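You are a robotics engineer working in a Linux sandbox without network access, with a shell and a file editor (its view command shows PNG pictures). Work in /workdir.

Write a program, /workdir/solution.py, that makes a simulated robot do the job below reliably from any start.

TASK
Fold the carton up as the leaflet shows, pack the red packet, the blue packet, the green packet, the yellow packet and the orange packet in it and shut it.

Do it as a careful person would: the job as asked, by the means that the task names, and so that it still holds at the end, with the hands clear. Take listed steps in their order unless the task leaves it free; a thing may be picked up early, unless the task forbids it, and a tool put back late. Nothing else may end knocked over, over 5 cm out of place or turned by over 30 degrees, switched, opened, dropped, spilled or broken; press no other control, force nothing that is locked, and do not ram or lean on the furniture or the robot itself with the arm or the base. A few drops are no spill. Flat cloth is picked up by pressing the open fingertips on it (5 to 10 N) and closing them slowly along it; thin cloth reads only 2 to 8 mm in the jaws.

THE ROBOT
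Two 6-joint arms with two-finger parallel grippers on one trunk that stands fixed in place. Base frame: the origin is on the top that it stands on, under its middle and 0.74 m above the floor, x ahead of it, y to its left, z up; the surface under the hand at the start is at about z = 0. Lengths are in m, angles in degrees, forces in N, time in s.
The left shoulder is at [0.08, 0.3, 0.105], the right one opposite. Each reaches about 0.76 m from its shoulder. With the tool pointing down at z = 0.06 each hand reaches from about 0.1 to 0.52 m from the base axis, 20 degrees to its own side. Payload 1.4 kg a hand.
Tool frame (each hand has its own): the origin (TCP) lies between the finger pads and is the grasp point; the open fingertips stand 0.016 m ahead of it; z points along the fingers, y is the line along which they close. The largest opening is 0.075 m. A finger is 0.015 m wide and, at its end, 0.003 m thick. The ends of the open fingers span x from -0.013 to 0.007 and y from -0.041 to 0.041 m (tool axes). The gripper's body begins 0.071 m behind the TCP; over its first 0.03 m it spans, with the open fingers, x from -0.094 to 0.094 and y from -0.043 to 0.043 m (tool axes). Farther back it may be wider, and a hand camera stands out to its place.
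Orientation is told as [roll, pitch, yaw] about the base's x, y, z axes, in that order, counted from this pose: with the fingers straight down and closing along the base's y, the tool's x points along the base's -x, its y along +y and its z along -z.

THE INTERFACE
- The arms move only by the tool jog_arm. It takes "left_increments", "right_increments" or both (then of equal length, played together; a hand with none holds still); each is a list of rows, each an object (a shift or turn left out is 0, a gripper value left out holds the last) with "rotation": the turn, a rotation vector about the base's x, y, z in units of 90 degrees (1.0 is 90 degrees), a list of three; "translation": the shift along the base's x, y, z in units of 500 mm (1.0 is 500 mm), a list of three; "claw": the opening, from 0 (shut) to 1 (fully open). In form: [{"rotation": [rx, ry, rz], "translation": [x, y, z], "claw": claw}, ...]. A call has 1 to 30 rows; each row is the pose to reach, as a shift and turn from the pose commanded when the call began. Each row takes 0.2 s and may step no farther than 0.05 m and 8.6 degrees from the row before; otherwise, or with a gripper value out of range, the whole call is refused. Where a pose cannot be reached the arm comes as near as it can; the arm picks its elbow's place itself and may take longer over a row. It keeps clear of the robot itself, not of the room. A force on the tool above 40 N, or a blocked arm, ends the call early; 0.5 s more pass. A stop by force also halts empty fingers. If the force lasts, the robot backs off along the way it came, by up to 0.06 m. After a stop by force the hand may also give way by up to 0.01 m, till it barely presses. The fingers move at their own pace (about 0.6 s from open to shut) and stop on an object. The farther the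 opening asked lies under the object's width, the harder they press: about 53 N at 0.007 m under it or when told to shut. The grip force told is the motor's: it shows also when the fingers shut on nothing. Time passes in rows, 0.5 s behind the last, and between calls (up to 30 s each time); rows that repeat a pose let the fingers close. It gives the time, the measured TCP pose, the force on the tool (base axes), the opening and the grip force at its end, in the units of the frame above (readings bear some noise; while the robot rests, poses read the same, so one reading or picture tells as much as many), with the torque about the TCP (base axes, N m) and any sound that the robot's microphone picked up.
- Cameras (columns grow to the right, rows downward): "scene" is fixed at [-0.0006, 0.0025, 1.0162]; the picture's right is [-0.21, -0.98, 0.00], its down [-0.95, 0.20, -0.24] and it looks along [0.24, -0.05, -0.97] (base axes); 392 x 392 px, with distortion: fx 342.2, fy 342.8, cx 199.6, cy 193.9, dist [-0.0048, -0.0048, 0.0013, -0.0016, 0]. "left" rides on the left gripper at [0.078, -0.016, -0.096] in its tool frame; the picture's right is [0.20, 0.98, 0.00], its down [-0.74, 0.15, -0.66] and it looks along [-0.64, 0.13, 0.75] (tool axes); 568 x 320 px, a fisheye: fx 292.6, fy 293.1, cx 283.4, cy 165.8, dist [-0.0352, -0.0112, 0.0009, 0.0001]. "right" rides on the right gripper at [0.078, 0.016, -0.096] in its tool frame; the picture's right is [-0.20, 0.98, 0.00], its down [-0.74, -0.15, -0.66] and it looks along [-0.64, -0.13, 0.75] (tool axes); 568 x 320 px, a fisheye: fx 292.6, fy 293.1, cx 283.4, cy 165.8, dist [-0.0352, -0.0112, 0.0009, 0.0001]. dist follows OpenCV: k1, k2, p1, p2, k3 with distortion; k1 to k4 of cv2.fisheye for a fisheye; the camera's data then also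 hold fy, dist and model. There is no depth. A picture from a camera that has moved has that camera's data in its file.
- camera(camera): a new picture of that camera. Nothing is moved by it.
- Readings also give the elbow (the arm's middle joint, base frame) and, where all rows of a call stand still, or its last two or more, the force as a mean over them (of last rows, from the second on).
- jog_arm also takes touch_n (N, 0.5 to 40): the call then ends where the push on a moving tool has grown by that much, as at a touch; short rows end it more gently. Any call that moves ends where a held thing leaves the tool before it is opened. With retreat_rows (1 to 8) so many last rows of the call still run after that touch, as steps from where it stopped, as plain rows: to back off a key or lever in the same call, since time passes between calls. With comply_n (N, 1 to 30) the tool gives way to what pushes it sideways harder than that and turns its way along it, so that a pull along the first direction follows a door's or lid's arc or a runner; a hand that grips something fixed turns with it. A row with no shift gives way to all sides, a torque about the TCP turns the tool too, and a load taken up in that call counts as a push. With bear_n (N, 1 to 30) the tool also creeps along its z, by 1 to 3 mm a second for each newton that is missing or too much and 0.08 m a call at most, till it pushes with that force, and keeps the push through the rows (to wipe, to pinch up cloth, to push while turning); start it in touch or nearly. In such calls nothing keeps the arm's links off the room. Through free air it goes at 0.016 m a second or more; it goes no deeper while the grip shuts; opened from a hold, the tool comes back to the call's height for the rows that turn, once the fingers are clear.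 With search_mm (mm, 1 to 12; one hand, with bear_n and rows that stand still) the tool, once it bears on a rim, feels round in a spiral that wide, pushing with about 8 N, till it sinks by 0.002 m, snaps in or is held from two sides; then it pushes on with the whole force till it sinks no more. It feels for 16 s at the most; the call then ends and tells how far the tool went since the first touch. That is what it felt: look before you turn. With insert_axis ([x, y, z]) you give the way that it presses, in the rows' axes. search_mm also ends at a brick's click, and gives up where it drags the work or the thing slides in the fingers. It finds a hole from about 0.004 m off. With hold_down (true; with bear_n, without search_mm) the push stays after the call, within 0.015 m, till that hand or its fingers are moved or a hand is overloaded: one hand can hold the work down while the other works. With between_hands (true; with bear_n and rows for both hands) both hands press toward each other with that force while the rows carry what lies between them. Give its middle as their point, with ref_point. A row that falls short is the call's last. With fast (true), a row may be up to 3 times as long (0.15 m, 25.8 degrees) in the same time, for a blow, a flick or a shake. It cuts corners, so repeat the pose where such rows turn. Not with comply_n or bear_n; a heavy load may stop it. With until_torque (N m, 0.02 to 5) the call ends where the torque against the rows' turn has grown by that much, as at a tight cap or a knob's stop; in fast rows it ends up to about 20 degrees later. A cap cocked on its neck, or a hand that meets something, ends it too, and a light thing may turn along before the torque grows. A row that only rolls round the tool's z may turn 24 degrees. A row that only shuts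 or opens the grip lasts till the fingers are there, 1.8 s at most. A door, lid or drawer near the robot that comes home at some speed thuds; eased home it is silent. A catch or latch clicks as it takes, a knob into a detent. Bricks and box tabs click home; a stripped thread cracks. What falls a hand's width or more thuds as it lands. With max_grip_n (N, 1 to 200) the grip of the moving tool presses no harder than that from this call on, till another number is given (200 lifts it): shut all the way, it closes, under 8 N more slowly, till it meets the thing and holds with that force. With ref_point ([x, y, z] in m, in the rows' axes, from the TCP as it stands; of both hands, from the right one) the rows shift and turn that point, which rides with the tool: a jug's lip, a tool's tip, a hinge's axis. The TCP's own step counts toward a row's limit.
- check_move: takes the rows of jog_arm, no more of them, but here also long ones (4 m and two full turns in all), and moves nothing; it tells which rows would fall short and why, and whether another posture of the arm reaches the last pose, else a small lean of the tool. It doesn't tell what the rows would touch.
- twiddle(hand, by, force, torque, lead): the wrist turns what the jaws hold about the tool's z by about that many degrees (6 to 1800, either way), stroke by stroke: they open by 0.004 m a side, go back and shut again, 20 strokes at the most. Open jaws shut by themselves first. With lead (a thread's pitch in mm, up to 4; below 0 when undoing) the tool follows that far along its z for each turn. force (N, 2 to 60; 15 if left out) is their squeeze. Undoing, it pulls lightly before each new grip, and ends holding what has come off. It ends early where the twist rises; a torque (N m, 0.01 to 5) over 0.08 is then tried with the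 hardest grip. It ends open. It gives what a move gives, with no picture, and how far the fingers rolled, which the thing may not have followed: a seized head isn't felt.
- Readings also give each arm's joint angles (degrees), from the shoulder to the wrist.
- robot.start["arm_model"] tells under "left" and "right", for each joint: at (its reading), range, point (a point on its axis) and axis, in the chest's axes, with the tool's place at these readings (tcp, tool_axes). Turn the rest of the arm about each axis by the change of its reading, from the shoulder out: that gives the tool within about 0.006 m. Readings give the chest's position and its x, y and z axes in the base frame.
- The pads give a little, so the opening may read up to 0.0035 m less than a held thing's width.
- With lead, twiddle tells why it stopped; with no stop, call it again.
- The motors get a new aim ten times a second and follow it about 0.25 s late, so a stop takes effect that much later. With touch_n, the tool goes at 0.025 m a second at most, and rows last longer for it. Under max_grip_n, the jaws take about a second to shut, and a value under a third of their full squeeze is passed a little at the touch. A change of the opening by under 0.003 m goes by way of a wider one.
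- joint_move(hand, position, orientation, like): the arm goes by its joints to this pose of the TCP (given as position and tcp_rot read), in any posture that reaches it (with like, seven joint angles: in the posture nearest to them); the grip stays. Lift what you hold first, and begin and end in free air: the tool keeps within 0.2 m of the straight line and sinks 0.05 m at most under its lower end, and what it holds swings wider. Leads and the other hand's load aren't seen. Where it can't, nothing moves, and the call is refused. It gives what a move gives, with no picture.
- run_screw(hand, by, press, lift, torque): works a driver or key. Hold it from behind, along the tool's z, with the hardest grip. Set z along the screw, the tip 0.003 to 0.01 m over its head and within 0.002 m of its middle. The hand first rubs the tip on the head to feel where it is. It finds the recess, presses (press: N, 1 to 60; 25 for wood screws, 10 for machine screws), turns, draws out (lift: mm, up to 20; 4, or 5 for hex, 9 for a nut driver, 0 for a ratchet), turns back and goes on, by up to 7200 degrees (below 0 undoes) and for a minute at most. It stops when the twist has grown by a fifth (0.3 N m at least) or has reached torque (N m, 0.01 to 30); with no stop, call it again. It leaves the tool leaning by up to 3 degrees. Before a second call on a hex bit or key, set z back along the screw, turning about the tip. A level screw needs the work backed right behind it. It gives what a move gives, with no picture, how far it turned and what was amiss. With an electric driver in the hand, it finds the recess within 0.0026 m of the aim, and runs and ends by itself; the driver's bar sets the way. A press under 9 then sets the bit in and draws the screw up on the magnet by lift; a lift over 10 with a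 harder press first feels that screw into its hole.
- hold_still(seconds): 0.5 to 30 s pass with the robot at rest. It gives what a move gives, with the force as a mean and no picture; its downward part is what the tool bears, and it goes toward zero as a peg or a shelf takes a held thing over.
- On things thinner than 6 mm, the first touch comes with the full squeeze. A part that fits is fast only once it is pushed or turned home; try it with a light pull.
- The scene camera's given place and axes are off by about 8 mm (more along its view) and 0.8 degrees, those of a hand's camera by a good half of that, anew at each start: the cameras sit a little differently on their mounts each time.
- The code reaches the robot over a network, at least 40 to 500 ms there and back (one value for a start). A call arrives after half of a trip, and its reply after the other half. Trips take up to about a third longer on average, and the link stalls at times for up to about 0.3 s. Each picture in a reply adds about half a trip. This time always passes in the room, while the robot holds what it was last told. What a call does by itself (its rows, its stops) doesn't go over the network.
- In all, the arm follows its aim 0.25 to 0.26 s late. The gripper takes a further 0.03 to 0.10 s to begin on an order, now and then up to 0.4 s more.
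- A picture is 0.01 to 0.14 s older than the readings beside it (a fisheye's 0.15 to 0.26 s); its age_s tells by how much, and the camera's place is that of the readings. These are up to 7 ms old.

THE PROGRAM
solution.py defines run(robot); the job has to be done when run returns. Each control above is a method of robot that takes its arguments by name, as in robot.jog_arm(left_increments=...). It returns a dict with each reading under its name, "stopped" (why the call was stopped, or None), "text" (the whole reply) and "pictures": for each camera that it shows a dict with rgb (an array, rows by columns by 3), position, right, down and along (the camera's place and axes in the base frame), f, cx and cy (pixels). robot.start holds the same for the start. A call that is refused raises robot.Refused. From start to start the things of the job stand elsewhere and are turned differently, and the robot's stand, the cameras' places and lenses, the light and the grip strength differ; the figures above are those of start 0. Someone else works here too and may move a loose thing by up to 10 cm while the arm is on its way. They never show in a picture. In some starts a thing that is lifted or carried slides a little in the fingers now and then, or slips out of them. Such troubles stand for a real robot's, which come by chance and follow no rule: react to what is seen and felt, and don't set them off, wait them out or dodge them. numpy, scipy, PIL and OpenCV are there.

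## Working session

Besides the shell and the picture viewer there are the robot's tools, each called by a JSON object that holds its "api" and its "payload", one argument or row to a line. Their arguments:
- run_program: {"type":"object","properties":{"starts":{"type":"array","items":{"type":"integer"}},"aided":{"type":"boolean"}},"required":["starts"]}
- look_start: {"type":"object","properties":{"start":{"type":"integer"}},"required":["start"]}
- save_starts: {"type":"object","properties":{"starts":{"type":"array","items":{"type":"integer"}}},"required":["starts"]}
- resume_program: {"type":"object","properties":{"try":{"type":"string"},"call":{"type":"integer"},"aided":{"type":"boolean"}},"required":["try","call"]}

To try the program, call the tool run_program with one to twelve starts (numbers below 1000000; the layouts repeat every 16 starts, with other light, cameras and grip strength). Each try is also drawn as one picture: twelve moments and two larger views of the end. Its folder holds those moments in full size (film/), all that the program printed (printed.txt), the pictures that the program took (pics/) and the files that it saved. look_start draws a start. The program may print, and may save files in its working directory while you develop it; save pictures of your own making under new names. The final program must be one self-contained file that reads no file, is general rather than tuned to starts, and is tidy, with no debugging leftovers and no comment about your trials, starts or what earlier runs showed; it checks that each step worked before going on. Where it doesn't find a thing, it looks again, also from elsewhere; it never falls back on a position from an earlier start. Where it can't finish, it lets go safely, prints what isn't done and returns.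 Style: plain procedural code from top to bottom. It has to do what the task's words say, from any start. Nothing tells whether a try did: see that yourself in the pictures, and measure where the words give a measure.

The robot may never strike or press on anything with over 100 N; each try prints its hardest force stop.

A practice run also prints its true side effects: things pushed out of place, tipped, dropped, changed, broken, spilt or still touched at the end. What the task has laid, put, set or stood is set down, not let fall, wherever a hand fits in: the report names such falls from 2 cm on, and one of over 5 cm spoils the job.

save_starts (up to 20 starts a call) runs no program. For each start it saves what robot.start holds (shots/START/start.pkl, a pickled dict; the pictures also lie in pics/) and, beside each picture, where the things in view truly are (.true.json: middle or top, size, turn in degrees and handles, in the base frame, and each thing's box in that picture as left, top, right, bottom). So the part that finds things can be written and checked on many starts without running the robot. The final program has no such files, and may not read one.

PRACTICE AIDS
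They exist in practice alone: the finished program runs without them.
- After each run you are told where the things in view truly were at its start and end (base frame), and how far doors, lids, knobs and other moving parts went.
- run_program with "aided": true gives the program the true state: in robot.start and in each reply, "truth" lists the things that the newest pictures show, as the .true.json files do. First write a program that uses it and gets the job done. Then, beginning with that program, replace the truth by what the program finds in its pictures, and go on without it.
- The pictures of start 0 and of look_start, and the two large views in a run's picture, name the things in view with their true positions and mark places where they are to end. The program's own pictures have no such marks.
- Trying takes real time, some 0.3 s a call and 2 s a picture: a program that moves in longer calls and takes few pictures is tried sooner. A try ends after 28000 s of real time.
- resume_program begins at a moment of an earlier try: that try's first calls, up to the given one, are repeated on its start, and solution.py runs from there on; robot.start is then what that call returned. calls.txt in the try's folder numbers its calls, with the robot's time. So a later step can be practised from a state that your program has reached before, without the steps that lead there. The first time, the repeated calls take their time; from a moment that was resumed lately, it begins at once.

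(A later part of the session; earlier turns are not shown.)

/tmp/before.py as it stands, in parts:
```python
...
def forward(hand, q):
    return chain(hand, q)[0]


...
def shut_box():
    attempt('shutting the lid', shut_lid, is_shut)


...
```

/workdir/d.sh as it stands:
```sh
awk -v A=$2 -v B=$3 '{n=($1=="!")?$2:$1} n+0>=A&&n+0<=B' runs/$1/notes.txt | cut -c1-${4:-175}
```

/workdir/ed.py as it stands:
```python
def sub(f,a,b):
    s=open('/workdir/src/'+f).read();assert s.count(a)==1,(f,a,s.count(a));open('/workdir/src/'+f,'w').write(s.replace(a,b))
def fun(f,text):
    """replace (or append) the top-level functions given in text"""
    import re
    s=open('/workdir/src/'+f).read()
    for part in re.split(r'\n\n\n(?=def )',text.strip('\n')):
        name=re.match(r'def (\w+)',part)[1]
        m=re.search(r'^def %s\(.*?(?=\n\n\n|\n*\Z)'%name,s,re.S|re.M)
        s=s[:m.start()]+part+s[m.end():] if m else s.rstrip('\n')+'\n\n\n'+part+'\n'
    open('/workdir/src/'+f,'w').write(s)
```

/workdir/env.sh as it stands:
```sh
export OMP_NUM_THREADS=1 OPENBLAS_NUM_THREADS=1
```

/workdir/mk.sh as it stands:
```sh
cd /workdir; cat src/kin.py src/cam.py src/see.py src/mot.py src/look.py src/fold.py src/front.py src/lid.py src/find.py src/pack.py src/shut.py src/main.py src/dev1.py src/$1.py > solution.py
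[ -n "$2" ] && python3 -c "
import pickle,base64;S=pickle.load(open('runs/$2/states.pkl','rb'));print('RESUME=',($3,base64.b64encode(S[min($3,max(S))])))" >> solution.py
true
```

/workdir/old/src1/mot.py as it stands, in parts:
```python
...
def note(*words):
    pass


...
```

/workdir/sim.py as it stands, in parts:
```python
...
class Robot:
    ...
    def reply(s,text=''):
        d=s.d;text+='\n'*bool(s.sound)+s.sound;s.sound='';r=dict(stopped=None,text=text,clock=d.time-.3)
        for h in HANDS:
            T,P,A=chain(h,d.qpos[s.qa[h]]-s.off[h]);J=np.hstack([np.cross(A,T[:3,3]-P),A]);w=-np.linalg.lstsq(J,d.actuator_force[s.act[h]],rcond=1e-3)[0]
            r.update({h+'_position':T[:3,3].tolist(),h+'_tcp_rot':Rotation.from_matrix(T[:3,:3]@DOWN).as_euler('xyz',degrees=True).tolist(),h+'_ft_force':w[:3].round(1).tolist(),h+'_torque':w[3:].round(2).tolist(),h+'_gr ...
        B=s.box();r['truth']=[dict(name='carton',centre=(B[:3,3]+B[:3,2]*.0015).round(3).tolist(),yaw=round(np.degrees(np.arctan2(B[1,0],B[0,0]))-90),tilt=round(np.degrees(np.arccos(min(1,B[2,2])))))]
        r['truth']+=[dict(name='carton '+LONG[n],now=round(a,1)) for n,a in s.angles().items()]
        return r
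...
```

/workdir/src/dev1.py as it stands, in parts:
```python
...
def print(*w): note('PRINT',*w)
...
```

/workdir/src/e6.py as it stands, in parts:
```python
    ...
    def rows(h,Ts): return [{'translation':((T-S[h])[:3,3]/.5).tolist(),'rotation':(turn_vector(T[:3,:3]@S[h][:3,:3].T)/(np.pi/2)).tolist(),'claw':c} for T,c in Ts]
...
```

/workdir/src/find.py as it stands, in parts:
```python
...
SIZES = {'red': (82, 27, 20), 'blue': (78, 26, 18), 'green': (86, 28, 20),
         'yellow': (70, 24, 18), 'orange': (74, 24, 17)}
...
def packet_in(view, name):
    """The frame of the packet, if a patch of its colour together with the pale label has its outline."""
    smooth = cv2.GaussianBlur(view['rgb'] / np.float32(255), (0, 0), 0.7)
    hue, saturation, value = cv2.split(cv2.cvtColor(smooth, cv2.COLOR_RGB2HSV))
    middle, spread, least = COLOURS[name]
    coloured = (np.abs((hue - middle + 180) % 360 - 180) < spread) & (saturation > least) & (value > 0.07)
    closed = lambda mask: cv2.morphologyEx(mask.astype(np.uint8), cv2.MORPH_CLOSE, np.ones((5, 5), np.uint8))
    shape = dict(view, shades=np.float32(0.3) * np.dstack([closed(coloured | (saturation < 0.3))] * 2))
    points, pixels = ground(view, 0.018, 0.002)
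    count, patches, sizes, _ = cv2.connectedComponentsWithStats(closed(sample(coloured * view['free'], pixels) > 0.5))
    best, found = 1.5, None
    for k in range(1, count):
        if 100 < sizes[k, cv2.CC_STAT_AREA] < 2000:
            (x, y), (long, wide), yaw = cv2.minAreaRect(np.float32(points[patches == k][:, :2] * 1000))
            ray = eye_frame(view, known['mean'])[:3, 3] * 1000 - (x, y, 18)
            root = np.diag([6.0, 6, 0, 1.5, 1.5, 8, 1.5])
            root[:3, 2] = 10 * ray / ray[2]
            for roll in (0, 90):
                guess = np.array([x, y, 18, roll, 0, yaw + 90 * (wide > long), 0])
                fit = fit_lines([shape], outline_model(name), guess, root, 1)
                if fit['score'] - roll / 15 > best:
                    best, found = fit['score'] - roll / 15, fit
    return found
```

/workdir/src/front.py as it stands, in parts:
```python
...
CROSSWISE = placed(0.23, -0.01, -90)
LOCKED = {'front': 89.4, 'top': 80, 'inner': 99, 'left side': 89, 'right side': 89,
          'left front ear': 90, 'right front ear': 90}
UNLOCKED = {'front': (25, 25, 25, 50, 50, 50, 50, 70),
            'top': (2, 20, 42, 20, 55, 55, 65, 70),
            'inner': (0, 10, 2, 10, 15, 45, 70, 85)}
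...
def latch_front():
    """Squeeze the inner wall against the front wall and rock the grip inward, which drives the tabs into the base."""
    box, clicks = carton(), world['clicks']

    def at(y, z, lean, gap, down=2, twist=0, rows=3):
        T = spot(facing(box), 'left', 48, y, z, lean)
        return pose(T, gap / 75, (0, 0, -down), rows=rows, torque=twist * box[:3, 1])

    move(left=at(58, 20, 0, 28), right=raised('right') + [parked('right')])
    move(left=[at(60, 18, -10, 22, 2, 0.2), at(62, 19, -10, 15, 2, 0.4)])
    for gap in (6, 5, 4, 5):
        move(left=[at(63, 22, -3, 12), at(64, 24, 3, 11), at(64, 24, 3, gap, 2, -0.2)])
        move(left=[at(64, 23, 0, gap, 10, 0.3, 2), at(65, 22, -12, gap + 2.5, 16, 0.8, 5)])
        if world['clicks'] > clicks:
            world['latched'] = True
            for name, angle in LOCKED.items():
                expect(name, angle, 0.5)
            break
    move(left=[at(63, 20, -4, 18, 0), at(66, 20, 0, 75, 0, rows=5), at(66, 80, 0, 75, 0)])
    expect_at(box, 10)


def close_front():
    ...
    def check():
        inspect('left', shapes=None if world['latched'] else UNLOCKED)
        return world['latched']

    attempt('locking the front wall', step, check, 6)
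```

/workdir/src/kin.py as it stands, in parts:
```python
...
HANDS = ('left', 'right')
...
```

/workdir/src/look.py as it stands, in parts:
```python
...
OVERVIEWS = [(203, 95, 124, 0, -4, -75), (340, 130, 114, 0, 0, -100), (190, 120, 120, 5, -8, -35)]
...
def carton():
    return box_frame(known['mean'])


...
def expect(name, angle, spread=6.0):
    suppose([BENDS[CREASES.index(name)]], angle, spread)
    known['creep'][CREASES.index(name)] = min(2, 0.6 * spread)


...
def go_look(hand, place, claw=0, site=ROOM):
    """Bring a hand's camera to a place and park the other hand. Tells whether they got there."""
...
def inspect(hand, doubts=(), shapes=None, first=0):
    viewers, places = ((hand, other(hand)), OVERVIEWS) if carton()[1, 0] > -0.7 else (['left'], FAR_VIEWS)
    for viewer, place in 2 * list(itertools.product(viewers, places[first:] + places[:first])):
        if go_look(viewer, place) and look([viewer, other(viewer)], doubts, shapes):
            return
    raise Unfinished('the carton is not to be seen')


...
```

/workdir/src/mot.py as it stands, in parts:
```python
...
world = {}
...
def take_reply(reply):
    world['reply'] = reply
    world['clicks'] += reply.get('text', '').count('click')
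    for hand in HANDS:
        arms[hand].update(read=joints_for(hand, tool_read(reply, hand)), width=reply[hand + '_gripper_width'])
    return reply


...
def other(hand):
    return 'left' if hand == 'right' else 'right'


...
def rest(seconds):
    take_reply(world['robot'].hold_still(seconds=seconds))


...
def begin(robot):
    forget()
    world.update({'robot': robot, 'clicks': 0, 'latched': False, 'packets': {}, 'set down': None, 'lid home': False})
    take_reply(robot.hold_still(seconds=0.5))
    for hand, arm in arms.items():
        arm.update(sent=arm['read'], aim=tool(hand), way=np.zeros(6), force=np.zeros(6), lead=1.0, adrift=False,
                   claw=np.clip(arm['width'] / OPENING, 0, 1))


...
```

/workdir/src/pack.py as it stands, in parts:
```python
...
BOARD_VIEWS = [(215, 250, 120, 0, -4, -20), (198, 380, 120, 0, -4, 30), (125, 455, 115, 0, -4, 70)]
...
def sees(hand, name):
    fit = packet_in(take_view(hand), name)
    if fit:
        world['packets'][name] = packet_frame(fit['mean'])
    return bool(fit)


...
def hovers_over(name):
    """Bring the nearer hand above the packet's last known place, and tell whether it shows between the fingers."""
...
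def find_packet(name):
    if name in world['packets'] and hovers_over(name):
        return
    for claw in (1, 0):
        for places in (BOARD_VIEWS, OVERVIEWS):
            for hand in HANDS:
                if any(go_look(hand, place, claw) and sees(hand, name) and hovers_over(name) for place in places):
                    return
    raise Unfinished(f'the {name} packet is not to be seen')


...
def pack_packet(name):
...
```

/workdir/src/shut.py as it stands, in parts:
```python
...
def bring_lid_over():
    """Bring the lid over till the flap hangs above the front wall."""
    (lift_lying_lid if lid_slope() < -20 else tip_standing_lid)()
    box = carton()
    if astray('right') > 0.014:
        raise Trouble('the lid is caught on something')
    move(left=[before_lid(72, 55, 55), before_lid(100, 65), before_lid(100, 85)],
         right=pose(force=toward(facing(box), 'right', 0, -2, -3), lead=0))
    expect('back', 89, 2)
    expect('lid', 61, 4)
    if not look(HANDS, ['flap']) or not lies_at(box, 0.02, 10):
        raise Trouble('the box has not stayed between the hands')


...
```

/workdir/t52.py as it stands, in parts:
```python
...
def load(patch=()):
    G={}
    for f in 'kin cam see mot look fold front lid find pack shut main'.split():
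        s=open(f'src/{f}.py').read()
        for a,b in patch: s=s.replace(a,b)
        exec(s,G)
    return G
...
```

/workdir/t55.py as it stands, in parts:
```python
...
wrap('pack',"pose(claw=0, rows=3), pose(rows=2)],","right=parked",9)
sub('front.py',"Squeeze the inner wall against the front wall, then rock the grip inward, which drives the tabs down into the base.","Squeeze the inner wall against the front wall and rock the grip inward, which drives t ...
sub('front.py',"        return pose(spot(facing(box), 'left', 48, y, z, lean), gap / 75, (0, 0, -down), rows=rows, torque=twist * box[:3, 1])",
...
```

```bash
cd /workdir; . ./env.sh; sh d.sh 079_start308 139 160 150; echo; sh d.sh 079_start314 146 158 150; echo; sh d.sh 079_start307 136 144 150; python3 - <<'EOF'
import pickle,numpy as np
for r in ('079_start308','079_start307','079_start314'):
    L=pickle.load(open(f'runs/{r}/log.pkl','rb'));T=L[-1][3]
    print({k:v for k,v in T['wall top'].items() if k not in('box',)})
L=pickle.load(open('runs/079_start315/log.pkl','rb'));last=None
for l in L:
    t=l[3].get('orange t-shirt');b=l[3].get('left order board')
    v=(t and t.get('centre'),b and b.get('centre'))
    if v!=last: print(l[4],v);last=v
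EOF
```

```text
139 LOOK l 0.66 236,-7,-92 err -2,1,1 F=11(-7) T=44(+5) I=10(+9) 4s
140 roll_front box=238,-8,1,267,0 B=3 | l -137,44,41 e0,0,0 f-1,0,2 w0/44 | r 55,-21,-4 e7,-4,-9 f-3,2,17 w0/45
141 roll_front F=82 I=32 LF=91 LS=90 RS=92 T=85 | l -52,43,37 e10,-2,16 f-3,-1,15 w36/0
142 rest LF=92
   ! 143 jog_arm stopped in row 18 (left hand): the held thing left the tool
146 latch_front box=239,-5,2,268,0 B=2 F=87 I=62 LF=89 LS=88 RF=89 RS=88 T=81 | l -51,45,27 e4,0,7 f-2,-1,4 w28/1 | r 280,30,161 e1,-1,1 f0,0,-2 w0/44
   ! 147 jog_arm stopped in row 7 (left hand): the held thing left the tool
150 latch_front box=240,2,2,268,0 F=90 I=106 LB=87 LF=91 RF=91 T=69 | l -59,44,28 e-7,0,9 f1,1,7 w14/10
151 latch_front box=240,1,3,268,1 B=1 I=110 LF=90 RF=90 T=70 | l -59,46,25 e-4,1,1 f2,2,4 w9/34
   ! 152 jog_arm heard: click, click
152 latch_front box=240,1,1,268,0 B=3 F=91 I=101 LS=89 RS=89 T=80 | l -59,42,21 e-3,-2,-1 f-3,0,16 w13/42
153 latch_front box=238,9,2,266,0 F=90 I=100 T=78 | l -51,46,80 e0,1,0 f0,-1,-2 w75/0
156 LOOK l 0.65 236,7,-94 err -2,-2,0 1s
157 take_front B=2 I=102 T=79 | l -60,41,20 e1,-2,-2 f1,-2,4 w9/37
158 raise_back box=262,8,25,-88,21 L=0 T=78 | l -65,41,19 e-2,-2,-2 f-1,-4,-1 w9/37 | r 254,-27,133 e1,1,-1 f0,-1,2 w75/0
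159 raise_back | r 196,-28,108 e0,0,0 f2,0,2 w75/0
160 raise_back box=266,1,3,-88,2 L=12 P=1 | l -60,39,20 e2,0,-2 f-4,-2,1 w9/36 | r 177,-31,115 e4,0,-6 f-1,0,1 w75/1

146 roll_front F=90 I=35 LF=90 LS=90 RS=91 T=98 | l -47,42,21 e8,0,0 f2,0,6 w37/1
147 rest
148 latch_front box=245,-4,2,269,0 F=89 I=46 RF=90 T=97 yel=301,-289,18,90,0 | l -48,43,21 e2,0,1 f-2,-2,2 w31/2 | r 280,19,160 e0,-1,0 f-2,-1,-3 w0/4
149 latch_front box=245,-12,6,267,4 F=91 I=86 LF=92 RF=92 RS=90 T=78 yel=300,-292,18,90,0 | l -55,41,29 e8,0,10 f2,2,5 w17/23
   ! 150 jog_arm stopped in row 4 (left hand): the held thing left the tool
   ! 151 joint_move heard: click, click
153 latch_front box=244,-4,4,268,2 F=90 I=100 LB=87 LF=90 LS=89 RF=90 T=81 yel=300,-294,18,90,0 | l -59,43,23 e-3,0,-1 f3,2,3 w9/32
154 latch_front box=244,-5,1,268,0 F=91 I=93 T=88 | l -60,41,20 e-2,-2,-2 f-6,-2,14 w13/36
155 latch_front box=244,2,4,268,2 F=89 I=92 T=87 | l -52,45,80 e0,1,0 f0,-1,-2 w75/0
158 LOOK l 0.69 241,0,-92 err -3,-2,0 T=80(-7) I=99(+7) 1s

136 roll_front F=88 I=40 LF=90 LS=90 RS=90 T=97 yel=284,-282,18,-29,1 | l -52,36,18 e9,0,-3 f1,1,4 w37/1
137 rest yel=284,-282,18,-29,0
138 latch_front box=246,-9,2,267,0 I=51 RF=90 | l -54,36,19 e4,-1,-1 f-4,-3,1 w28/2 | r 274,28,160 e-1,-1,0 f-2,0,-3 w0/46
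139 latch_front box=246,-15,5,266,3 F=91 I=89 LF=92 LS=89 RF=92 RS=89 T=77 yel=282,-287,18,-28,0 | l -60,36,27 e8,1,8 f4,3,4 w17/19
140 latch_front box=246,-9,4,268,2 F=90 I=110 LF=90 LS=88 RF=90 RS=88 T=70 yel=283,-287,18,-27,0 | l -64,38,21 e-1,0,-3 f2,3,0 w9/24
   ! 141 jog_arm heard: click, click
141 latch_front box=246,-8,2,268,0 F=91 I=100 LS=89 RS=89 T=80 yel=282,-287,18,-27,0 | l -64,35,17 e-1,-3,-5 f-4,-3,14 w13/38
142 latch_front box=244,3,4,267,2 F=89 I=98 T=81 yel=283,-287,18,-27,0 | l -55,41,80 e0,1,0 f0,0,-2 w75/0
{'name': 'carton wall top', 'centre': [0.262, 0.087, 0.047], 'moves': 'turns', 'axis': [0.99, 0.1, 0.0], 'pivot': [0.262, 0.09, 0.047], 'now': 76.1, 'shut_open': [90.0, 0.0], 'n': 363}
{'name': 'carton wall top', 'centre': [0.268, 0.083, 0.047], 'moves': 'turns', 'axis': [1.0, 0.09, 0.0], 'pivot': [0.268, 0.086, 0.047], 'now': 81.6, 'shut_open': [90.0, 0.0], 'n': 354}
{'name': 'carton wall top', 'centre': [0.264, 0.087, 0.047], 'moves': 'turns', 'axis': [1.0, 0.1, 0.0], 'pivot': [0.264, 0.091, 0.047], 'now': 86.2, 'shut_open': [90.0, 0.0], 'n': 366}
3 (None, [0.338, 0.248, 0.005])
177 (None, [0.337, 0.25, 0.005])
259 ([0.411, 0.579, 0.035], [0.337, 0.25, 0.005])
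318 ([0.413, 0.58, 0.033], [0.337, 0.25, 0.005])
```

```bash
cd /workdir; . ./env.sh; grep -h "heard" runs/07[2-9]*/notes.txt | sed -E 's/.*heard/heard/' | sort | uniq -c; python3 - <<'EOF'
exec(open('dev.py').read())
L=pickle.load(open('runs/079_start315/log.pkl','rb'))
print([(l[4],int(forward('left',l[2]['left']['read'])[1,3]*1000)) for l in L if 250<l[4]<322 and forward('left',l[2]['left']['read'])[1,3]>.29])
EOF
cat > t64.py <<'EOF'
from ed import *
sub('front.py',"'top': 80, 'inner': 99,","'top': 85, 'inner': 94,")
sub('front.py',"    box, clicks = carton(), world['clicks']\n","    box = carton()\n")
sub('front.py','''    for gap in (6, 5, 4, 5):
''','''    for gap in (6, 6, 5, 4, 5):
        last = world['clicked']
''')
sub('front.py','''        if world['clicks'] > clicks:
            world['latched'] = True
            for name, angle in LOCKED.items():
                expect(name, angle, 0.5)
            break
''','''        if last:
            rest(2)
            break
''')
sub('front.py','''        inspect('left', shapes=None if world['latched'] else UNLOCKED)
        return world['latched']

''','''        if world['clicked']:
            for name, angle in LOCKED.items():
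                expect(name, angle, 0.5)
        inspect('left', shapes=None if world['clicked'] else UNLOCKED)
        return world['clicked']

    world['clicked'] = False
''')
sub('front.py','''"""Squeeze the inner wall against the front wall and rock the grip inward, which drives the tabs into the base."""''',
'''"""Squeeze the two walls and rock the grip inward till the tabs click into the base, and once more to seat them."""''')
sub('mot.py',"world['clicks'] += reply.get('text', '').count('click')","world['clicked'] |= 'click' in reply.get('text', '')")
sub('mot.py',"'clicks': 0, 'latched': False,","'clicked': False,")
EOF
python3 t64.py; grep -n "latched\|clicks" src/{mot,look,fold,front,lid,find,pack,shut,main}.py; grep -n "SEES\|turn_box" runs/079_start307/notes.txt | head -5 | cut -c1-100; cat > src/e33.py <<'EOF'
DROPS={'red':(1,.55),'blue':(1,.78),'green':(2,.3),'yellow':(1,.3),'orange':(1,.8)}
_carry=carry;COUNT={}
def carry(hand,way,tight=None):
    name=sys._getframe(1).f_locals['name'];k=COUNT[name]=COUNT.get(name,-1)+1
    R=world['robot']
    if DROPS.get(name,(None,))[0]==k:
        real=R.jog_arm
        def jog(**kw):
            del R.__dict__['jog_arm'];rows=kw[hand+'_increments'];i=int(len(rows)*DROPS[name][1])
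            for r in rows[max(0,i-2):i+1]: r['claw']=.5
            note('PRINT drop',name);return real(**kw)
        R.__dict__['jog_arm']=jog
    _carry(hand,way,tight)
def main():
    inspect('left')
    for name in SIZES: pack_packet(name)
    shut_box()
EOF
```

```text
     25 heard: click, click
[(259, 380), (261, 312), (286, 379), (288, 449), (316, 380), (318, 590), (320, 450)]
135:195 turn_box box=268,17,2,-86,0 B=28 LS=90 | l -4,92,25 e-1,-1,-5 f1,-1,4 w2/60 | r 301,-30,160 
136:197 turn_box box=201,21,2,-1,0 | l -8,94,75 e-1,-1,0 f1,1,-2 w22/0
138:202 SEES no red
139:204 SEES red 0.83 14 405,299,14,0,0,72,-1 err 1,1,-5,-2
140:206 SEES red 0.93 40 399,294,16,0,0,73,0 err -5,-4,-3,-1
```

```bash
cd /workdir; . ./env.sh; sh d.sh 079_start315 312 326 130; cat t54.py; python3 - <<'EOF'
import glob,re,numpy as np
T=[];F=[]
for f in sorted(glob.glob('runs/0[6-9]*/notes.txt')):
    if f[5:8]<'063': continue
    seen=set()
    for l in open(f):
        m=re.search(r'SEES (\w+) ([\d.]+) (-?\d+) (\S+) err (\S+)',l)
        if m:
            e=np.array(m[5].split(','),int)
            if np.hypot(*e[:2])>40: F.append((f[5:-10],*m.groups()))
            elif m[1] not in seen: seen.add(m[1]);T.append((int(m[3]),float(m[2])))
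print(len(T),sorted(T)[:25]);print(*F,sep='\n')
EOF
```

```text
312 SEES yellow 0.88 29 193,-40,11,0,0,180,-1 err -4,0,-1,0
314 SEES no orange
316 SEES orange 0.51 5 373,579,22,0,0,138,0 err 87,908,4,-58
318 SEES no orange
320 SEES no orange
322 SEES orange 0.78 16 282,-328,15,0,0,17,-1 err -4,1,-3,1
324 SEES orange 0.89 30 285,-328,12,0,0,17,0 err -1,1,-6,1
325 feel_top | r 87,-314,29 e-2,-1,0 f0,-1,2 w0/46
326 feel_top ora=286,-329,17,-164,0 | r 86,-314,25 e-2,-1,2 f1,0,6 w0/46
import glob,re,sys
import numpy as np
T=[];Fa=[]
for f in sorted(glob.glob('runs/0[6-9]*/notes.txt')):
    if f[5:8]<'062': continue
    for l in open(f):
        m=re.search(r'SEES (\w+) ([\d.]+) (-?\d+) (\S+) err (\S+)',l)
        if m:
            e=np.array(m[5].split(','),int);p=np.array(m[4].split(','),int)
            (T if np.abs(e[:2]).max()<45 else Fa).append((int(m[3]),float(m[2]),m[1],p[:2].tolist(),f[5:17]))
print(len(T),'true scores',sorted(t[0] for t in T)[:60])
print(len(Fa),sorted(Fa,reverse=True)[:25])
168 [(0, 0.35), (1, 0.45), (1, 0.46), (2, 0.47), (2, 0.47), (2, 0.51), (3, 0.51), (3, 0.58), (4, 0.52), (4, 0.54), (4, 0.77), (5, 0.55), (5, 0.64), (6, 0.58), (6, 0.59), (6, 0.63), (8, 0.66), (8, 0.72), (8, 0.8), (9, 0.69), (9, 0.75), (10, 0.66), (10, 0.68), (10, 0.7), (10, 0.72)]
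('063_start27', 'orange', '0.34', '0', '504,657,18,0,0,29,0', '218,986,0,13')
('063_start27', 'orange', '0.55', '4', '193,-101,9,0,0,180,-3', '-93,228,-9,-16')
('063_start30', 'orange', '0.39', '0', '388,664,15,0,0,63,0', '66,928,-3,63')
('063_start30', 'orange', '0.44', '0', '385,646,21,0,0,62,0', '63,910,3,62')
('072_start102', 'orange', '0.38', '0', '527,666,18,0,0,28,0', '184,1024,0,16')
('072_start104', 'orange', '0.62', '9', '200,-102,10,0,0,180,-2', '-150,228,-8,30')
('072_start107', 'orange', '0.40', '0', '514,664,18,0,0,29,0', '228,993,0,13')
('072_start109', 'orange', '0.41', '0', '460,659,20,0,0,10,0', '169,1077,2,-64')
('072_start114', 'orange', '0.64', '10', '205,-103,12,0,0,179,-2', '-125,221,-6,69')
('079_start305', 'orange', '0.41', '2', '193,-102,13,0,0,0,-1', '-109,210,-5,12')
('079_start315', 'orange', '0.51', '5', '373,579,22,0,0,138,0', '87,908,4,-58')
```

```bash
cd /workdir; . ./env.sh; cat > t64.py <<'EOF'
from ed import *
sub('find.py','''                if fit['score'] - roll / 15 > best:
                    best, found = fit['score'] - roll / 15, fit''','''                score = fit['score'] - 6 * (roll > 0) - 9 * (abs(y) > 500)
                if score > best:
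                    best, found = score, fit''')
sub('find.py','''together with the pale label has its outline."""''','''together with the pale label has its outline.

    A packet on its side, or far out among the other things, has to fit better to be believed.
    """''')
sub('pack.py','''    for claw in (1, 0):
        for places in (BOARD_VIEWS, OVERVIEWS):
            for hand in HANDS:
                if any(go_look(hand, place, claw) and sees(hand, name) and hovers_over(name) for place in places):
                    return
''','''    hands = world['packer'], other(world['packer'])
    for claw, places, hand in itertools.product((1, 0), (BOARD_VIEWS, OVERVIEWS), hands):
        if any(go_look(hand, place, claw) and sees(hand, name) and hovers_over(name) for place in places):
            return
''')
sub('mot.py',"world.update({'robot': robot, 'clicked': False, 'packets': {}, 'set down': None, 'lid home': False})","world.update({'robot': robot, 'clicked': False, 'packets': {}, 'packer': 'left', 'set down': None})")
EOF
python3 t64.py; sh mk.sh e33 079_start307 197
```

```text
(no output)
```

{"api": "resume_program", "payload": {
  "try": "079_start307",
  "call": 197,
  "aided": true
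}}

```text
start 307: the program ran to its end; ended at 993 s after 228 calls; force stops 0; side effects: spares feet was dropped, not set down; green packet was let fall 6 cm into its place; picture: runs/080_start307/film.png
truly, at the start (base frame, m): carton middle [0.185, 0.024, 0.002], turned -78.0 degrees; red packet middle [0.404, 0.298, 0.019], turned -106.0 degrees; carton inside top [0.186, 0.024, 0.003], turned -78.0 degrees; blue packet middle [0.368, 0.371, 0.018], turned -106.0 degrees; green packet middle [0.298, 0.329, 0.019], turned -106.0 degrees; yellow packet middle [0.288, -0.279, 0.018], turned -33.0 degrees; orange packet middle [0.277, -0.368, 0.018], turned -33.0 degrees; left order board middle [0.36, 0.342, 0.005], turned 164.0 degrees; right order board middle [0.282, -0.324, 0.005], turned -123.0 degrees; carton left lid wing middle [0.334, 0.167, 0.002], turned to 0.0 degrees (shut 90.0, open 0.0); carton left back ear middle [0.247, 0.159, 0.002], turned to 0.0 degrees (shut 90.0, open 0.0); carton lid flap middle [0.432, 0.076, 0.002], turned to 0.0 degrees (shut 90.0, open 0.0); carton lid middle [0.354, 0.06, 0.002], turned to -0.0 degrees (shut 90.0, open 0.0); carton right back ear middle [0.296, -0.074, 0.002], turned to 0.0 degrees (shut 90.0, open 0.0); carton right lid wing middle [0.379, -0.046, 0.002], turned to 0.0 degrees (shut 90.0, open 0.0); carton right side middle [0.209, -0.093, 0.002], turned to 0.0 degrees (shut 90.0, open 0.0)
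truly, at the end (base frame, m): carton middle [0.202, 0.003, 0.002], turned -89.0 degrees; red packet middle [0.203, 0.066, 0.013], turned 180.0 degrees; carton inside top [0.204, 0.003, 0.003], turned -89.0 degrees; blue packet middle [0.213, 0.037, 0.012], turned -179.0 degrees; green packet middle [0.202, 0.008, 0.013], turned -178.0 degrees; yellow packet middle [0.207, -0.018, 0.012], turned 1.0 degrees; orange packet middle [0.277, -0.368, 0.018], turned -33.0 degrees; carton left side middle [0.201, 0.099, 0.024], turned to 90.2 degrees (shut 90.0, open 0.0); carton left front ear middle [0.138, 0.07, 0.024], turned to 89.6 degrees (shut 90.0, open 0.0); carton left back ear middle [0.266, 0.075, 0.024], turned to 87.0 degrees (shut 90.0, open 0.0); carton wall top middle [0.139, 0.002, 0.047], turned to 81.0 degrees (shut 90.0, open 0.0); carton inner wall middle [0.143, 0.002, 0.025], turned to 97.9 degrees (shut 90.0, open 0.0); carton front wall middle [0.136, 0.002, 0.024], turned to 89.4 degrees (shut 90.0, open 0.0); carton left lid wing middle [0.356, 0.096, 0.069], turned to 93.6 degrees (shut 90.0, open 0.0); right order board middle [0.282, -0.324, 0.005], turned -123.0 degrees; carton back wall middle [0.289, 0.004, 0.013], turned to 29.2 degrees (shut 90.0, open 0.0)
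truly, parts that move: carton left lid wing turns from 90 (shut) to 0 (open) degrees: 0 at the start, 0 to 158 on the way, 93.6 at the end; carton left back ear turns from 90 (shut) to 0 (open) degrees: 0 at the start, -27.9 to 151.4 on the way, 87 at the end; carton lid flap turns from 90 (shut) to 0 (open) degrees: 0 at the start, -19.8 to 107.8 on the way, 60.7 at the end; carton lid turns from 90 (shut) to 0 (open) degrees: -0 at the start, -0.8 to 12.2 on the way, -0.8 at the end; carton right back ear turns from 90 (shut) to 0 (open) degrees: 0 at the start, -30.8 to 152.7 on the way, 87.9 at the end; carton right lid wing turns from 90 (shut) to 0 (open) degrees: 0 at the start, 0 to 157.5 on the way, 93.4 at the end; carton right side turns from 90 (shut) to 0 (open) degrees: 0 at the start, 0 to 147.4 on the way, 88.8 at the end; carton left side turns from 90 (shut) to 0 (open) degrees: 0 at the start, 0 to 146.7 on the way, 90.2 at the end
```

```bash
cd /workdir; r=$(ls -d runs/* | tail -1); echo $r; grep -E "PRINT|TROUBLE| ! |SEES [a-z]* [0-9]|=" $r/notes.txt | grep -v "LOOK" | sed -E 's/ \| .*//' | cut -c1-130 | head -110
```

```text
runs/080_start307
207 SEES red 0.84 15 407,298,13,0,0,72,-1 err 3,0,-6,-2
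209 SEES red 0.92 39 398,294,17,0,0,73,0 err -6,-4,-2,-1
210 feel_top box=201,21,2,-1,0 B=28 F=89 I=98 LB=87 LF=90 LW=94 LS=90 L=-1 P=61 RB=88 RF=90 RW=93 RS=89 T=81 red=404,298,19,-106,0
214 put_in red=403,298,19,-106,0
215 carry red=403,298,73,-106,0
PRINT drop red
216 carry red=291,215,15,-153,8
PRINT packing the red packet: it is not in the fingers
222 SEES red 0.88 26 283,215,16,0,0,24,0 err -8,0,1,-3
224 SEES red 0.88 35 286,213,15,0,0,27,0 err -5,-2,0,0
227 feel_top red=291,214,15,-153,8
228 put_in red=291,214,15,-153,7
229 put_in red=290,214,15,-153,8
230 carry red=291,214,72,-153,8
231 carry red=206,77,71,179,7
236 carry red=204,79,36,179,8
237 carry red=203,82,13,179,2
238 put_in red=203,82,13,179,0
239 put_in red=203,81,13,179,0
241 SEES red 0.91 36 198,81,11,0,0,178,0 err -5,0,-2,-1
243 SEES blue 0.88 15 361,370,20,0,0,73,1 err -7,-1,2,-1
245 SEES blue 0.90 36 365,369,19,0,0,73,1 err -3,-2,1,-1
251 put_in blu=370,372,19,-106,0
252 carry blu=368,371,73,-106,0
PRINT drop blue
253 carry blu=200,140,9,177,0
PRINT packing the blue packet: it is not in the fingers
259 SEES blue 0.64 14 191,144,14,0,0,178,1 err -9,4,5,1
261 SEES blue 0.68 21 185,139,19,0,0,178,1 err -15,-1,10,1
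269 put_in box=202,3,2,1,0 B=29 red=203,66,13,180,0
270 put_in blu=201,138,9,179,0
271 carry blu=200,138,72,179,0
272 carry blu=213,33,71,-180,0
275 carry blu=213,17,35,-178,1
276 carry box=202,2,2,1,0 blu=212,19,12,-178,1
277 put_in blu=212,19,12,-178,0
278 put_in blu=212,19,12,-179,0
280 SEES blue 0.88 32 204,18,14,1,-1,181,1 err -8,-1,2,0
281 push_up box=202,3,2,1,0 blu=213,37,12,-179,0
284 SEES blue 0.86 31 205,36,14,1,-1,181,1 err -8,-1,2,0
286 SEES green 0.91 27 297,332,13,0,0,73,0 err -1,3,-6,-1
288 SEES green 0.89 38 295,329,15,0,0,73,1 err -3,0,-4,-1
293 put_in gre=299,329,19,-106,0
294 carry gre=299,328,74,-106,0
295 carry gre=200,-12,72,-180,0
PRINT drop green
301 carry gre=200,-12,13,-180,0
PRINT packing the green packet: it is not in the fingers
307 SEES green 0.64 11 190,-4,19,0,0,180,0 err -10,8,6,0
309 SEES green 0.83 30 197,-11,7,0,-1,181,0 err -3,1,-6,1
314 put_in gre=200,-13,13,180,0
315 carry gre=200,-13,70,180,0
316 carry gre=201,-12,73,180,0
319 carry gre=202,-12,37,180,0
320 carry gre=202,-14,13,-180,0
324 SEES green 0.82 30 199,-10,6,-1,-1,180,1 err -3,4,-7,0
325 push_up gre=202,8,13,-178,0
328 SEES green 0.73 27 195,8,17,0,0,182,0 err -7,0,4,0
336 SEES yellow 0.88 21 280,-283,12,0,0,154,-1 err -3,4,-6,1
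338 SEES yellow 0.86 29 277,-284,18,0,0,154,-1 err -6,3,0,1
343 put_in yel=282,-288,18,-27,0
344 carry yel=283,-288,75,-27,0
PRINT drop yellow
345 carry yel=265,-255,18,-21,0
PRINT packing the yellow packet: it is not in the fingers
349 SEES yellow 0.52 7 257,-252,15,0,0,159,-1 err -8,3,-3,0
351 SEES yellow 0.74 22 258,-251,16,0,0,160,0 err -7,4,-2,1
357 put_in yel=265,-256,18,-21,0
358 carry yel=265,-256,74,-21,0
359 carry yel=208,-37,73,0,0
363 carry yel=207,-37,36,0,0
364 carry yel=206,-39,12,0,1
365 put_in yel=206,-39,12,0,0
368 SEES yellow 0.47 3 201,-35,18,0,0,181,-1 err -5,4,6,1
369 push_up yel=207,-19,12,1,0
370 push_up yel=207,-18,12,1,0
372 SEES yellow 0.47 3 200,-18,19,0,0,181,-1 err -7,0,7,0
374 SEES orange 0.74 13 277,-367,10,0,0,147,-1 err 0,1,-8,0
400 SEES orange 0.77 15 275,-368,10,0,0,146,-1 err -2,0,-8,-1
TROUBLE the orange packet is not to be seen
```

```bash
cd /workdir && ls && wc -l src/*.py && cat final.sh && cat mk.sh && cat t44.py
```

```text
__pycache__
br.sh
br2.sh
cnt.sh
d.sh
dev.py
ed.py
env.sh
final.sh
kin0.py
last.sh
local.py
mk.sh
mont.py
n.sh
notes.txt
old
pics
runs
shots
sim.py
solution.py
src
start0
t.py
t1.py
t10.py
t11.py
t12.py
t13.py
t14.py
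t15.py
t16.py
t2.py
t20.py
t21.py
t22.py
t23.py
t24.py
t25.py
t26.py
t27.py
t28.py
t3.py
t30.py
t31.py
t32.py
t4.py
t40.py
t41.py
t42.py
t43.py
t44.py
t45.py
t46.py
t47.py
t5.py
t50.py
t51.py
t52.py
t53.py
t54.py
t55.py
t6.py
t60.py
t61.py
t62.py
t63.py
t64.py
t65.py
t66.py
t7.py
t8.py
t9.py
tr.py
tr2.py
v
    27 src/cam.py
    46 src/dev0.py
    74 src/dev1.py
     0 src/e0.py
    22 src/e1.py
     7 src/e10.py
     9 src/e11.py
     5 src/e12.py
     8 src/e13.py
    11 src/e14.py
     8 src/e15.py
     6 src/e16.py
     7 src/e17.py
     3 src/e18.py
    19 src/e2.py
    14 src/e20.py
     2 src/e21.py
    19 src/e22.py
    20 src/e23.py
     2 src/e24.py
     2 src/e25.py
     8 src/e26.py
     2 src/e27.py
     3 src/e28.py
     6 src/e29.py
    21 src/e3.py
     5 src/e30.py
     3 src/e31.py
     6 src/e32.py
    17 src/e33.py
    26 src/e4.py
    22 src/e5.py
    32 src/e6.py
    26 src/e7.py
    22 src/e8.py
    15 src/e9.py
    54 src/find.py
   144 src/fold.py
   152 src/front.py
     5 src/head.py
    98 src/kin.py
   106 src/lid.py
   156 src/look.py
    32 src/main.py
   261 src/mot.py
     1 src/off0.py
   163 src/pack.py
   315 src/see.py
   129 src/shut.py
  2141 total
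cd /workdir; cat src/head.py src/kin.py src/cam.py src/see.py src/mot.py src/look.py src/fold.py src/front.py src/lid.py src/find.py src/pack.py src/shut.py src/main.py > solution.py
cd /workdir; cat src/kin.py src/cam.py src/see.py src/mot.py src/look.py src/fold.py src/front.py src/lid.py src/find.py src/pack.py src/shut.py src/main.py src/dev1.py src/$1.py > solution.py
[ -n "$2" ] && python3 -c "
import pickle,base64;S=pickle.load(open('runs/$2/states.pkl','rb'));print('RESUME=',($3,base64.b64encode(S[min($3,max(S))])))" >> solution.py
true
from dev import *
exec(open('src/find.py').read().replace("    points, pixels = ground","    global SHAPE;SHAPE=shape\n    points, pixels = ground"))
L={l[4]:l for l in pickle.load(open(f'runs/{sys.argv[1]}/log.pkl','rb'))};out=[]
for a in sys.argv[2:]:
    n,name=a.split(':');l=L[int(n)];known.update(pickle.loads(l[5])[0]);v=view_of(l);f=packet_in(v,name)
    out.append(drawn_all([v],f)[0] if f else v['rgb'][::-1,::-1,::-1].copy())
    out.append(np.dstack([(SHAPE['shades'][::-1,::-1,0]*600+v['free'][::-1,::-1]*60).astype(np.uint8)]*3))
mont(out,'v/m.png',2)
```

```bash
cd /workdir && cat src/find.py src/pack.py
```

```text
# ---------------------------------------------------------------- seeing the packets
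SIZES = {'red': (82, 27, 20), 'blue': (78, 26, 18), 'green': (86, 28, 20),
         'yellow': (70, 24, 18), 'orange': (74, 24, 17)}
# Hue, its spread and the least saturation.
COLOURS = {'red': (0, 13, 0.58), 'blue': (215, 25, 0.3), 'green': (125, 45, 0.3),
           'yellow': (48, 11, 0.7), 'orange': (25, 9, 0.76)}
CORNERS = np.array(list(np.ndindex(2, 2, 2))) - 0.5


def packet_frame(state):
    return frame(Rotation.from_euler('xyz', state[3:6], degrees=True).as_matrix(), state[:3] / 1000)


def outline_model(name):
    def model(view, guess):
        eye, corners = eye_frame(view, known['mean']), CORNERS * SIZES[name]
        pixels = project(view, apply(inverse(eye) @ packet_frame(guess), corners / 1000))
        rim = corners[cv2.convexHull(pixels.astype(np.float32), returnPoints=False)[:, 0]]
        lines = np.vstack([pieces(a, b, 3) for a, b in zip(rim, np.roll(rim, -1, 0))])
        ends = lambda state: apply(inverse(eye) @ packet_frame(state), lines * (1 + state[6] / np.array(SIZES[name])))
        return np.full(len(lines), name), ends

    return model


def packet_in(view, name):
    """The frame of the packet, if a patch of its colour together with the pale label has its outline.

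    A packet on its side, or far out among the other things, has to fit better to be believed.
    """
    smooth = cv2.GaussianBlur(view['rgb'] / np.float32(255), (0, 0), 0.7)
    hue, saturation, value = cv2.split(cv2.cvtColor(smooth, cv2.COLOR_RGB2HSV))
    middle, spread, least = COLOURS[name]
    coloured = (np.abs((hue - middle + 180) % 360 - 180) < spread) & (saturation > least) & (value > 0.07)
    closed = lambda mask: cv2.morphologyEx(mask.astype(np.uint8), cv2.MORPH_CLOSE, np.ones((5, 5), np.uint8))
    shape = dict(view, shades=np.float32(0.3) * np.dstack([closed(coloured | (saturation < 0.3))] * 2))
    points, pixels = ground(view, 0.018, 0.002)
    count, patches, sizes, _ = cv2.connectedComponentsWithStats(closed(sample(coloured * view['free'], pixels) > 0.5))
    best, found = 1.5, None
    for k in range(1, count):
        if 100 < sizes[k, cv2.CC_STAT_AREA] < 2000:
            (x, y), (long, wide), yaw = cv2.minAreaRect(np.float32(points[patches == k][:, :2] * 1000))
            ray = eye_frame(view, known['mean'])[:3, 3] * 1000 - (x, y, 18)
            root = np.diag([6.0, 6, 0, 1.5, 1.5, 8, 1.5])
            root[:3, 2] = 10 * ray / ray[2]
            for roll in (0, 90):
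                guess = np.array([x, y, 18, roll, 0, yaw + 90 * (wide > long), 0])
                fit = fit_lines([shape], outline_model(name), guess, root, 1)
                score = fit['score'] - 6 * (roll > 0) - 9 * (abs(y) > 500)
                if score > best:
                    best, found = score, fit
    return found


# ---------------------------------------------------------------- packing
BOARD_VIEWS = [(215, 250, 120, 0, -4, -20), (198, 380, 120, 0, -4, 30), (125, 455, 115, 0, -4, 70)]
# Where each packet is set down, with room for the fingers, and where it is then pushed to; in mm along the box's y.
ROW = {'red': (59, 59), 'blue': (13, 32), 'green': (-15, 5), 'yellow': (-40, -21), 'orange': (-62, -62)}


def turn_box(goal):
    """Take the left wall and slide the open box round."""
    box = carton()
    at = lambda site, z=30: spot(site, 'left', 0, 97, z, 0, -8)
    move(left=[pose(at(box, 75), 0.45, pace=0.04), pose(at(box)), pose(claw=0, rows=3), pose(rows=2)],
         right=parked('right'))
    move(left=[pose(at(between(box, goal, k)), pace=0.01) for k in np.linspace(0, 1, 7)]
         + [pose(rows=2), pose(claw=0.3, rows=3), pose(), pose(at(goal, 75))])
    expect_at(goal)


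def bring_box(goal):
    def check():
        inspect('left')
        return lies_at(goal, 0.025, 8)

    if not lies_at(goal, 0.025, 8):
        attempt('turning the box', lambda: turn_box(goal), check)


def sees(hand, name):
    fit = packet_in(take_view(hand), name)
    if fit:
        world['packets'][name] = packet_frame(fit['mean'])
    return bool(fit)


def corners(name):
    return apply(world['packets'][name], CORNERS * SIZES[name] / 1000)


def under_packet(hand, name):
    """The frame on the table under a packet, turned the way that suits this hand's wrist."""
    T = world['packets'][name]
    sites = [placed(*T[:2, 3], heading(T) + flip) for flip in (0, 180)]
    return min(sites, key=lambda site: abs(joints_for(hand, spot(site, hand, 0, 0, 75, 0, 0))[5]))


def hovers_over(name):
    """Bring the nearer hand above the packet's last known place, and tell whether it shows between the fingers."""
    world['packer'] = hand = 'left' if world['packets'][name][1, 3] > 0 else 'right'
    for _ in range(4):
        site = under_packet(hand, name)
        if not (go_look(hand, (-10, 0, 75, 0, 0), 1, site) and sees(hand, name)):
            break
        if np.linalg.norm((world['packets'][name] - site)[:2, 3]) < 0.02:
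            return True
    return False


def find_packet(name):
    if name in world['packets'] and hovers_over(name):
        return
    hands = world['packer'], other(world['packer'])
    for claw, places, hand in itertools.product((1, 0), (BOARD_VIEWS, OVERVIEWS), hands):
        if any(go_look(hand, place, claw) and sees(hand, name) and hovers_over(name) for place in places):
            return
    raise Unfinished(f'the {name} packet is not to be seen')


def holds(hand):
    return arms[hand]['claw'] == 0 and 0.013 < arms[hand]['width'] < 0.032


def carry(hand, way, tight=None):
    move(tight=tight, **{hand: way})
    if not holds(hand):
        raise Trouble('it is not in the fingers')
    if astray(hand) > 0.02:
        raise Trouble('something is in the way')


def feel_top(hand, at, guess):
    """The height in mm at which the shut fingers come to bear on the packet."""
    move(**{hand: [pose(at(guess + 35), 0, rows=3), pose(at(guess + 7), pace=0.01)]})
    for z in np.arange(guess + 1, 2, -6):
        before = tip(hand)[2]
        move(**{hand: pose(at(z))})
        if tip(hand)[2] < 0.0115:
            break
        if before - tip(hand)[2] < 0.003:
            return tip(hand)[2] * 1000
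    raise Trouble('it is not under the fingers')


def put_in(name):
    """Take a packet from above and set it down on the floor of the box."""
    hand = world['packer']
    site = under_packet(hand, name)
    upright = frame(p=(0, 0, -0.075)) @ inverse(site) @ spot(site, hand, 0, 0, 75, 0, 0)
    outside = lambda z: site @ frame(p=(0, 0, z / 1000)) @ upright
    inside = lambda z, y=ROW[name][0]: carton() @ frame(p=(0.005, y / 1000, z / 1000)) @ upright
    low = feel_top(hand, outside, max(corners(name)[:, 2].max() * 1000, 22)) - 10
    astride = [pose(outside(low + 28)), pose(claw=0.6, rows=3), pose(), pose(outside(low), pace=0.01)]
    move(tight=0.002, **{hand: astride})
    move(grip=25, **{hand: [pose(claw=0), pose(rows=5)]})
    underhang = sum(SIZES[name][1:]) - arms[hand]['width'] * 1000 - 12
    try:
        carry(hand, pose(outside(72), pace=0.012))
        carry(hand, [pose(inside(72, np.clip((inverse(carton()) @ site)[1, 3] * 1000, -140, 140))), pose(inside(72))])
        if not look([hand, other(hand)]):
            raise Trouble('the box is not under the hand')
        carry(hand, [pose(inside(72)), pose(inside(underhang + 28), pace=0.01)], 0.002)
        carry(hand, [pose(inside(underhang + 1), pace=0.006), pose()])
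    except Trouble:
        if holds(hand):
            move(**{hand: [*raised(hand, 0.072), pose(outside(72)), pose(outside(low), pace=0.01)]})
        raise
    move(grip=200, **{hand: [pose(claw=(arms[hand]['width'] + 0.009) / OPENING), pose(rows=3)]})
    move(**{hand: [pose(inside(32), pace=0.006), pose(inside(75))]})
    world['packets'][name] = carton() @ placed(0, ROW[name][0] / 1000, 0)
    world['set down'] = name


def corners_in_box(name):
    return apply(inverse(carton()), corners(name)) * 1000


def is_in(name):
    """Look, and tell whether the packet lies in its place, clear of where the lid, its flap and its wings will come."""
    find_packet(name)
    points = corners_in_box(name)
    return (np.abs(points - (5, 0, 0)) < (62, 88, 40)).all() and np.abs(points[:, 1] - ROW[name][0]).max() < 30


def push_up(name, beyond):
    """Push a packet along the floor of the box against the one before it, to make room for the next."""
    hand = world['packer']
    at = lambda y, z: spot(carton(), hand, 5, SIDE[hand] * y, z, -SIDE[hand] * 16, 0)
    start, end = corners_in_box(name)[:, 1].min() - 10, ROW[name][1] - SIZES[name][1] / 2 - 3 + beyond
    move(**{hand: [pose(at(start, 60), 0, rows=4), pose(at(start, 11), pace=0.01),
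                   pose(at(end, 11), pace=0.004), pose()]})
    move(**{hand: [pose(at(end - 10, 14), rows=2), pose(at(end - 10, 70))]})
    world['packets'][name] = carton() @ placed(0, ROW[name][1] / 1000, 0)


def is_pushed_up(name):
    find_packet(name)
    return corners_in_box(name)[:, 1].min() > ROW[name][1] - SIZES[name][1] / 2 - 11


def pack_packet(name):
    def step():
        if not lies_at(goal, 0.025, 8):
            bring_box(goal)
            find_packet(name)
        put_in(name)

    goal = placed(0.195, np.clip(world['free side'], -0.02, 0.02), 0)
    bring_box(goal)
    find_packet(name)
    attempt(f'packing the {name} packet', step, lambda: is_in(name) and world['set down'] == name, 8)
    if ROW[name][1] > ROW[name][0]:
        beyond = itertools.count(1, 4)
        attempt(f'pushing up the {name} packet', lambda: push_up(name, next(beyond)), lambda: is_pushed_up(name))
```

```bash
cd /workdir && . ./env.sh && sh d.sh 080_start307 368 405 200; python3 t44.py 080_start307 374:orange 376:orange 402:orange
```

```text
368 SEES yellow 0.47 3 201,-35,18,0,0,181,-1 err -5,4,6,1
369 push_up yel=207,-19,12,1,0 | r -3,-33,11 e0,0,0 f-1,-3,0 w0/46
370 push_up yel=207,-18,12,1,0 | r -2,-43,71 e1,0,1 f-1,1,-2 w0/46
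372 SEES yellow 0.47 3 200,-18,19,0,0,181,-1 err -7,0,7,0
374 SEES orange 0.74 13 277,-367,10,0,0,147,-1 err 0,1,-8,0
376 SEES no orange
378 SEES no orange
380 SEES no orange
382 SEES no orange
384 SEES no orange
386 SEES no orange
388 SEES no orange
390 SEES no orange
392 SEES no orange
394 SEES no orange
396 SEES no orange
398 SEES no orange
400 SEES orange 0.77 15 275,-368,10,0,0,146,-1 err -2,0,-8,-1
402 SEES no orange
404 SEES no orangeTraceback (most recent call last):
  File "/workdir/t44.py", line 6, in <module>
    out.append(drawn_all([v],f)[0] if f else v['rgb'][::-1,::-1,::-1].copy())
               ~~~~~~~~~^^^^^^^
  File "/workdir/dev.py", line 30, in drawn_all
    cut=np.cumsum([len(e) for e in fit['ends']])
                                   ~~~^^^^^^^^
KeyError: 'ends'
```

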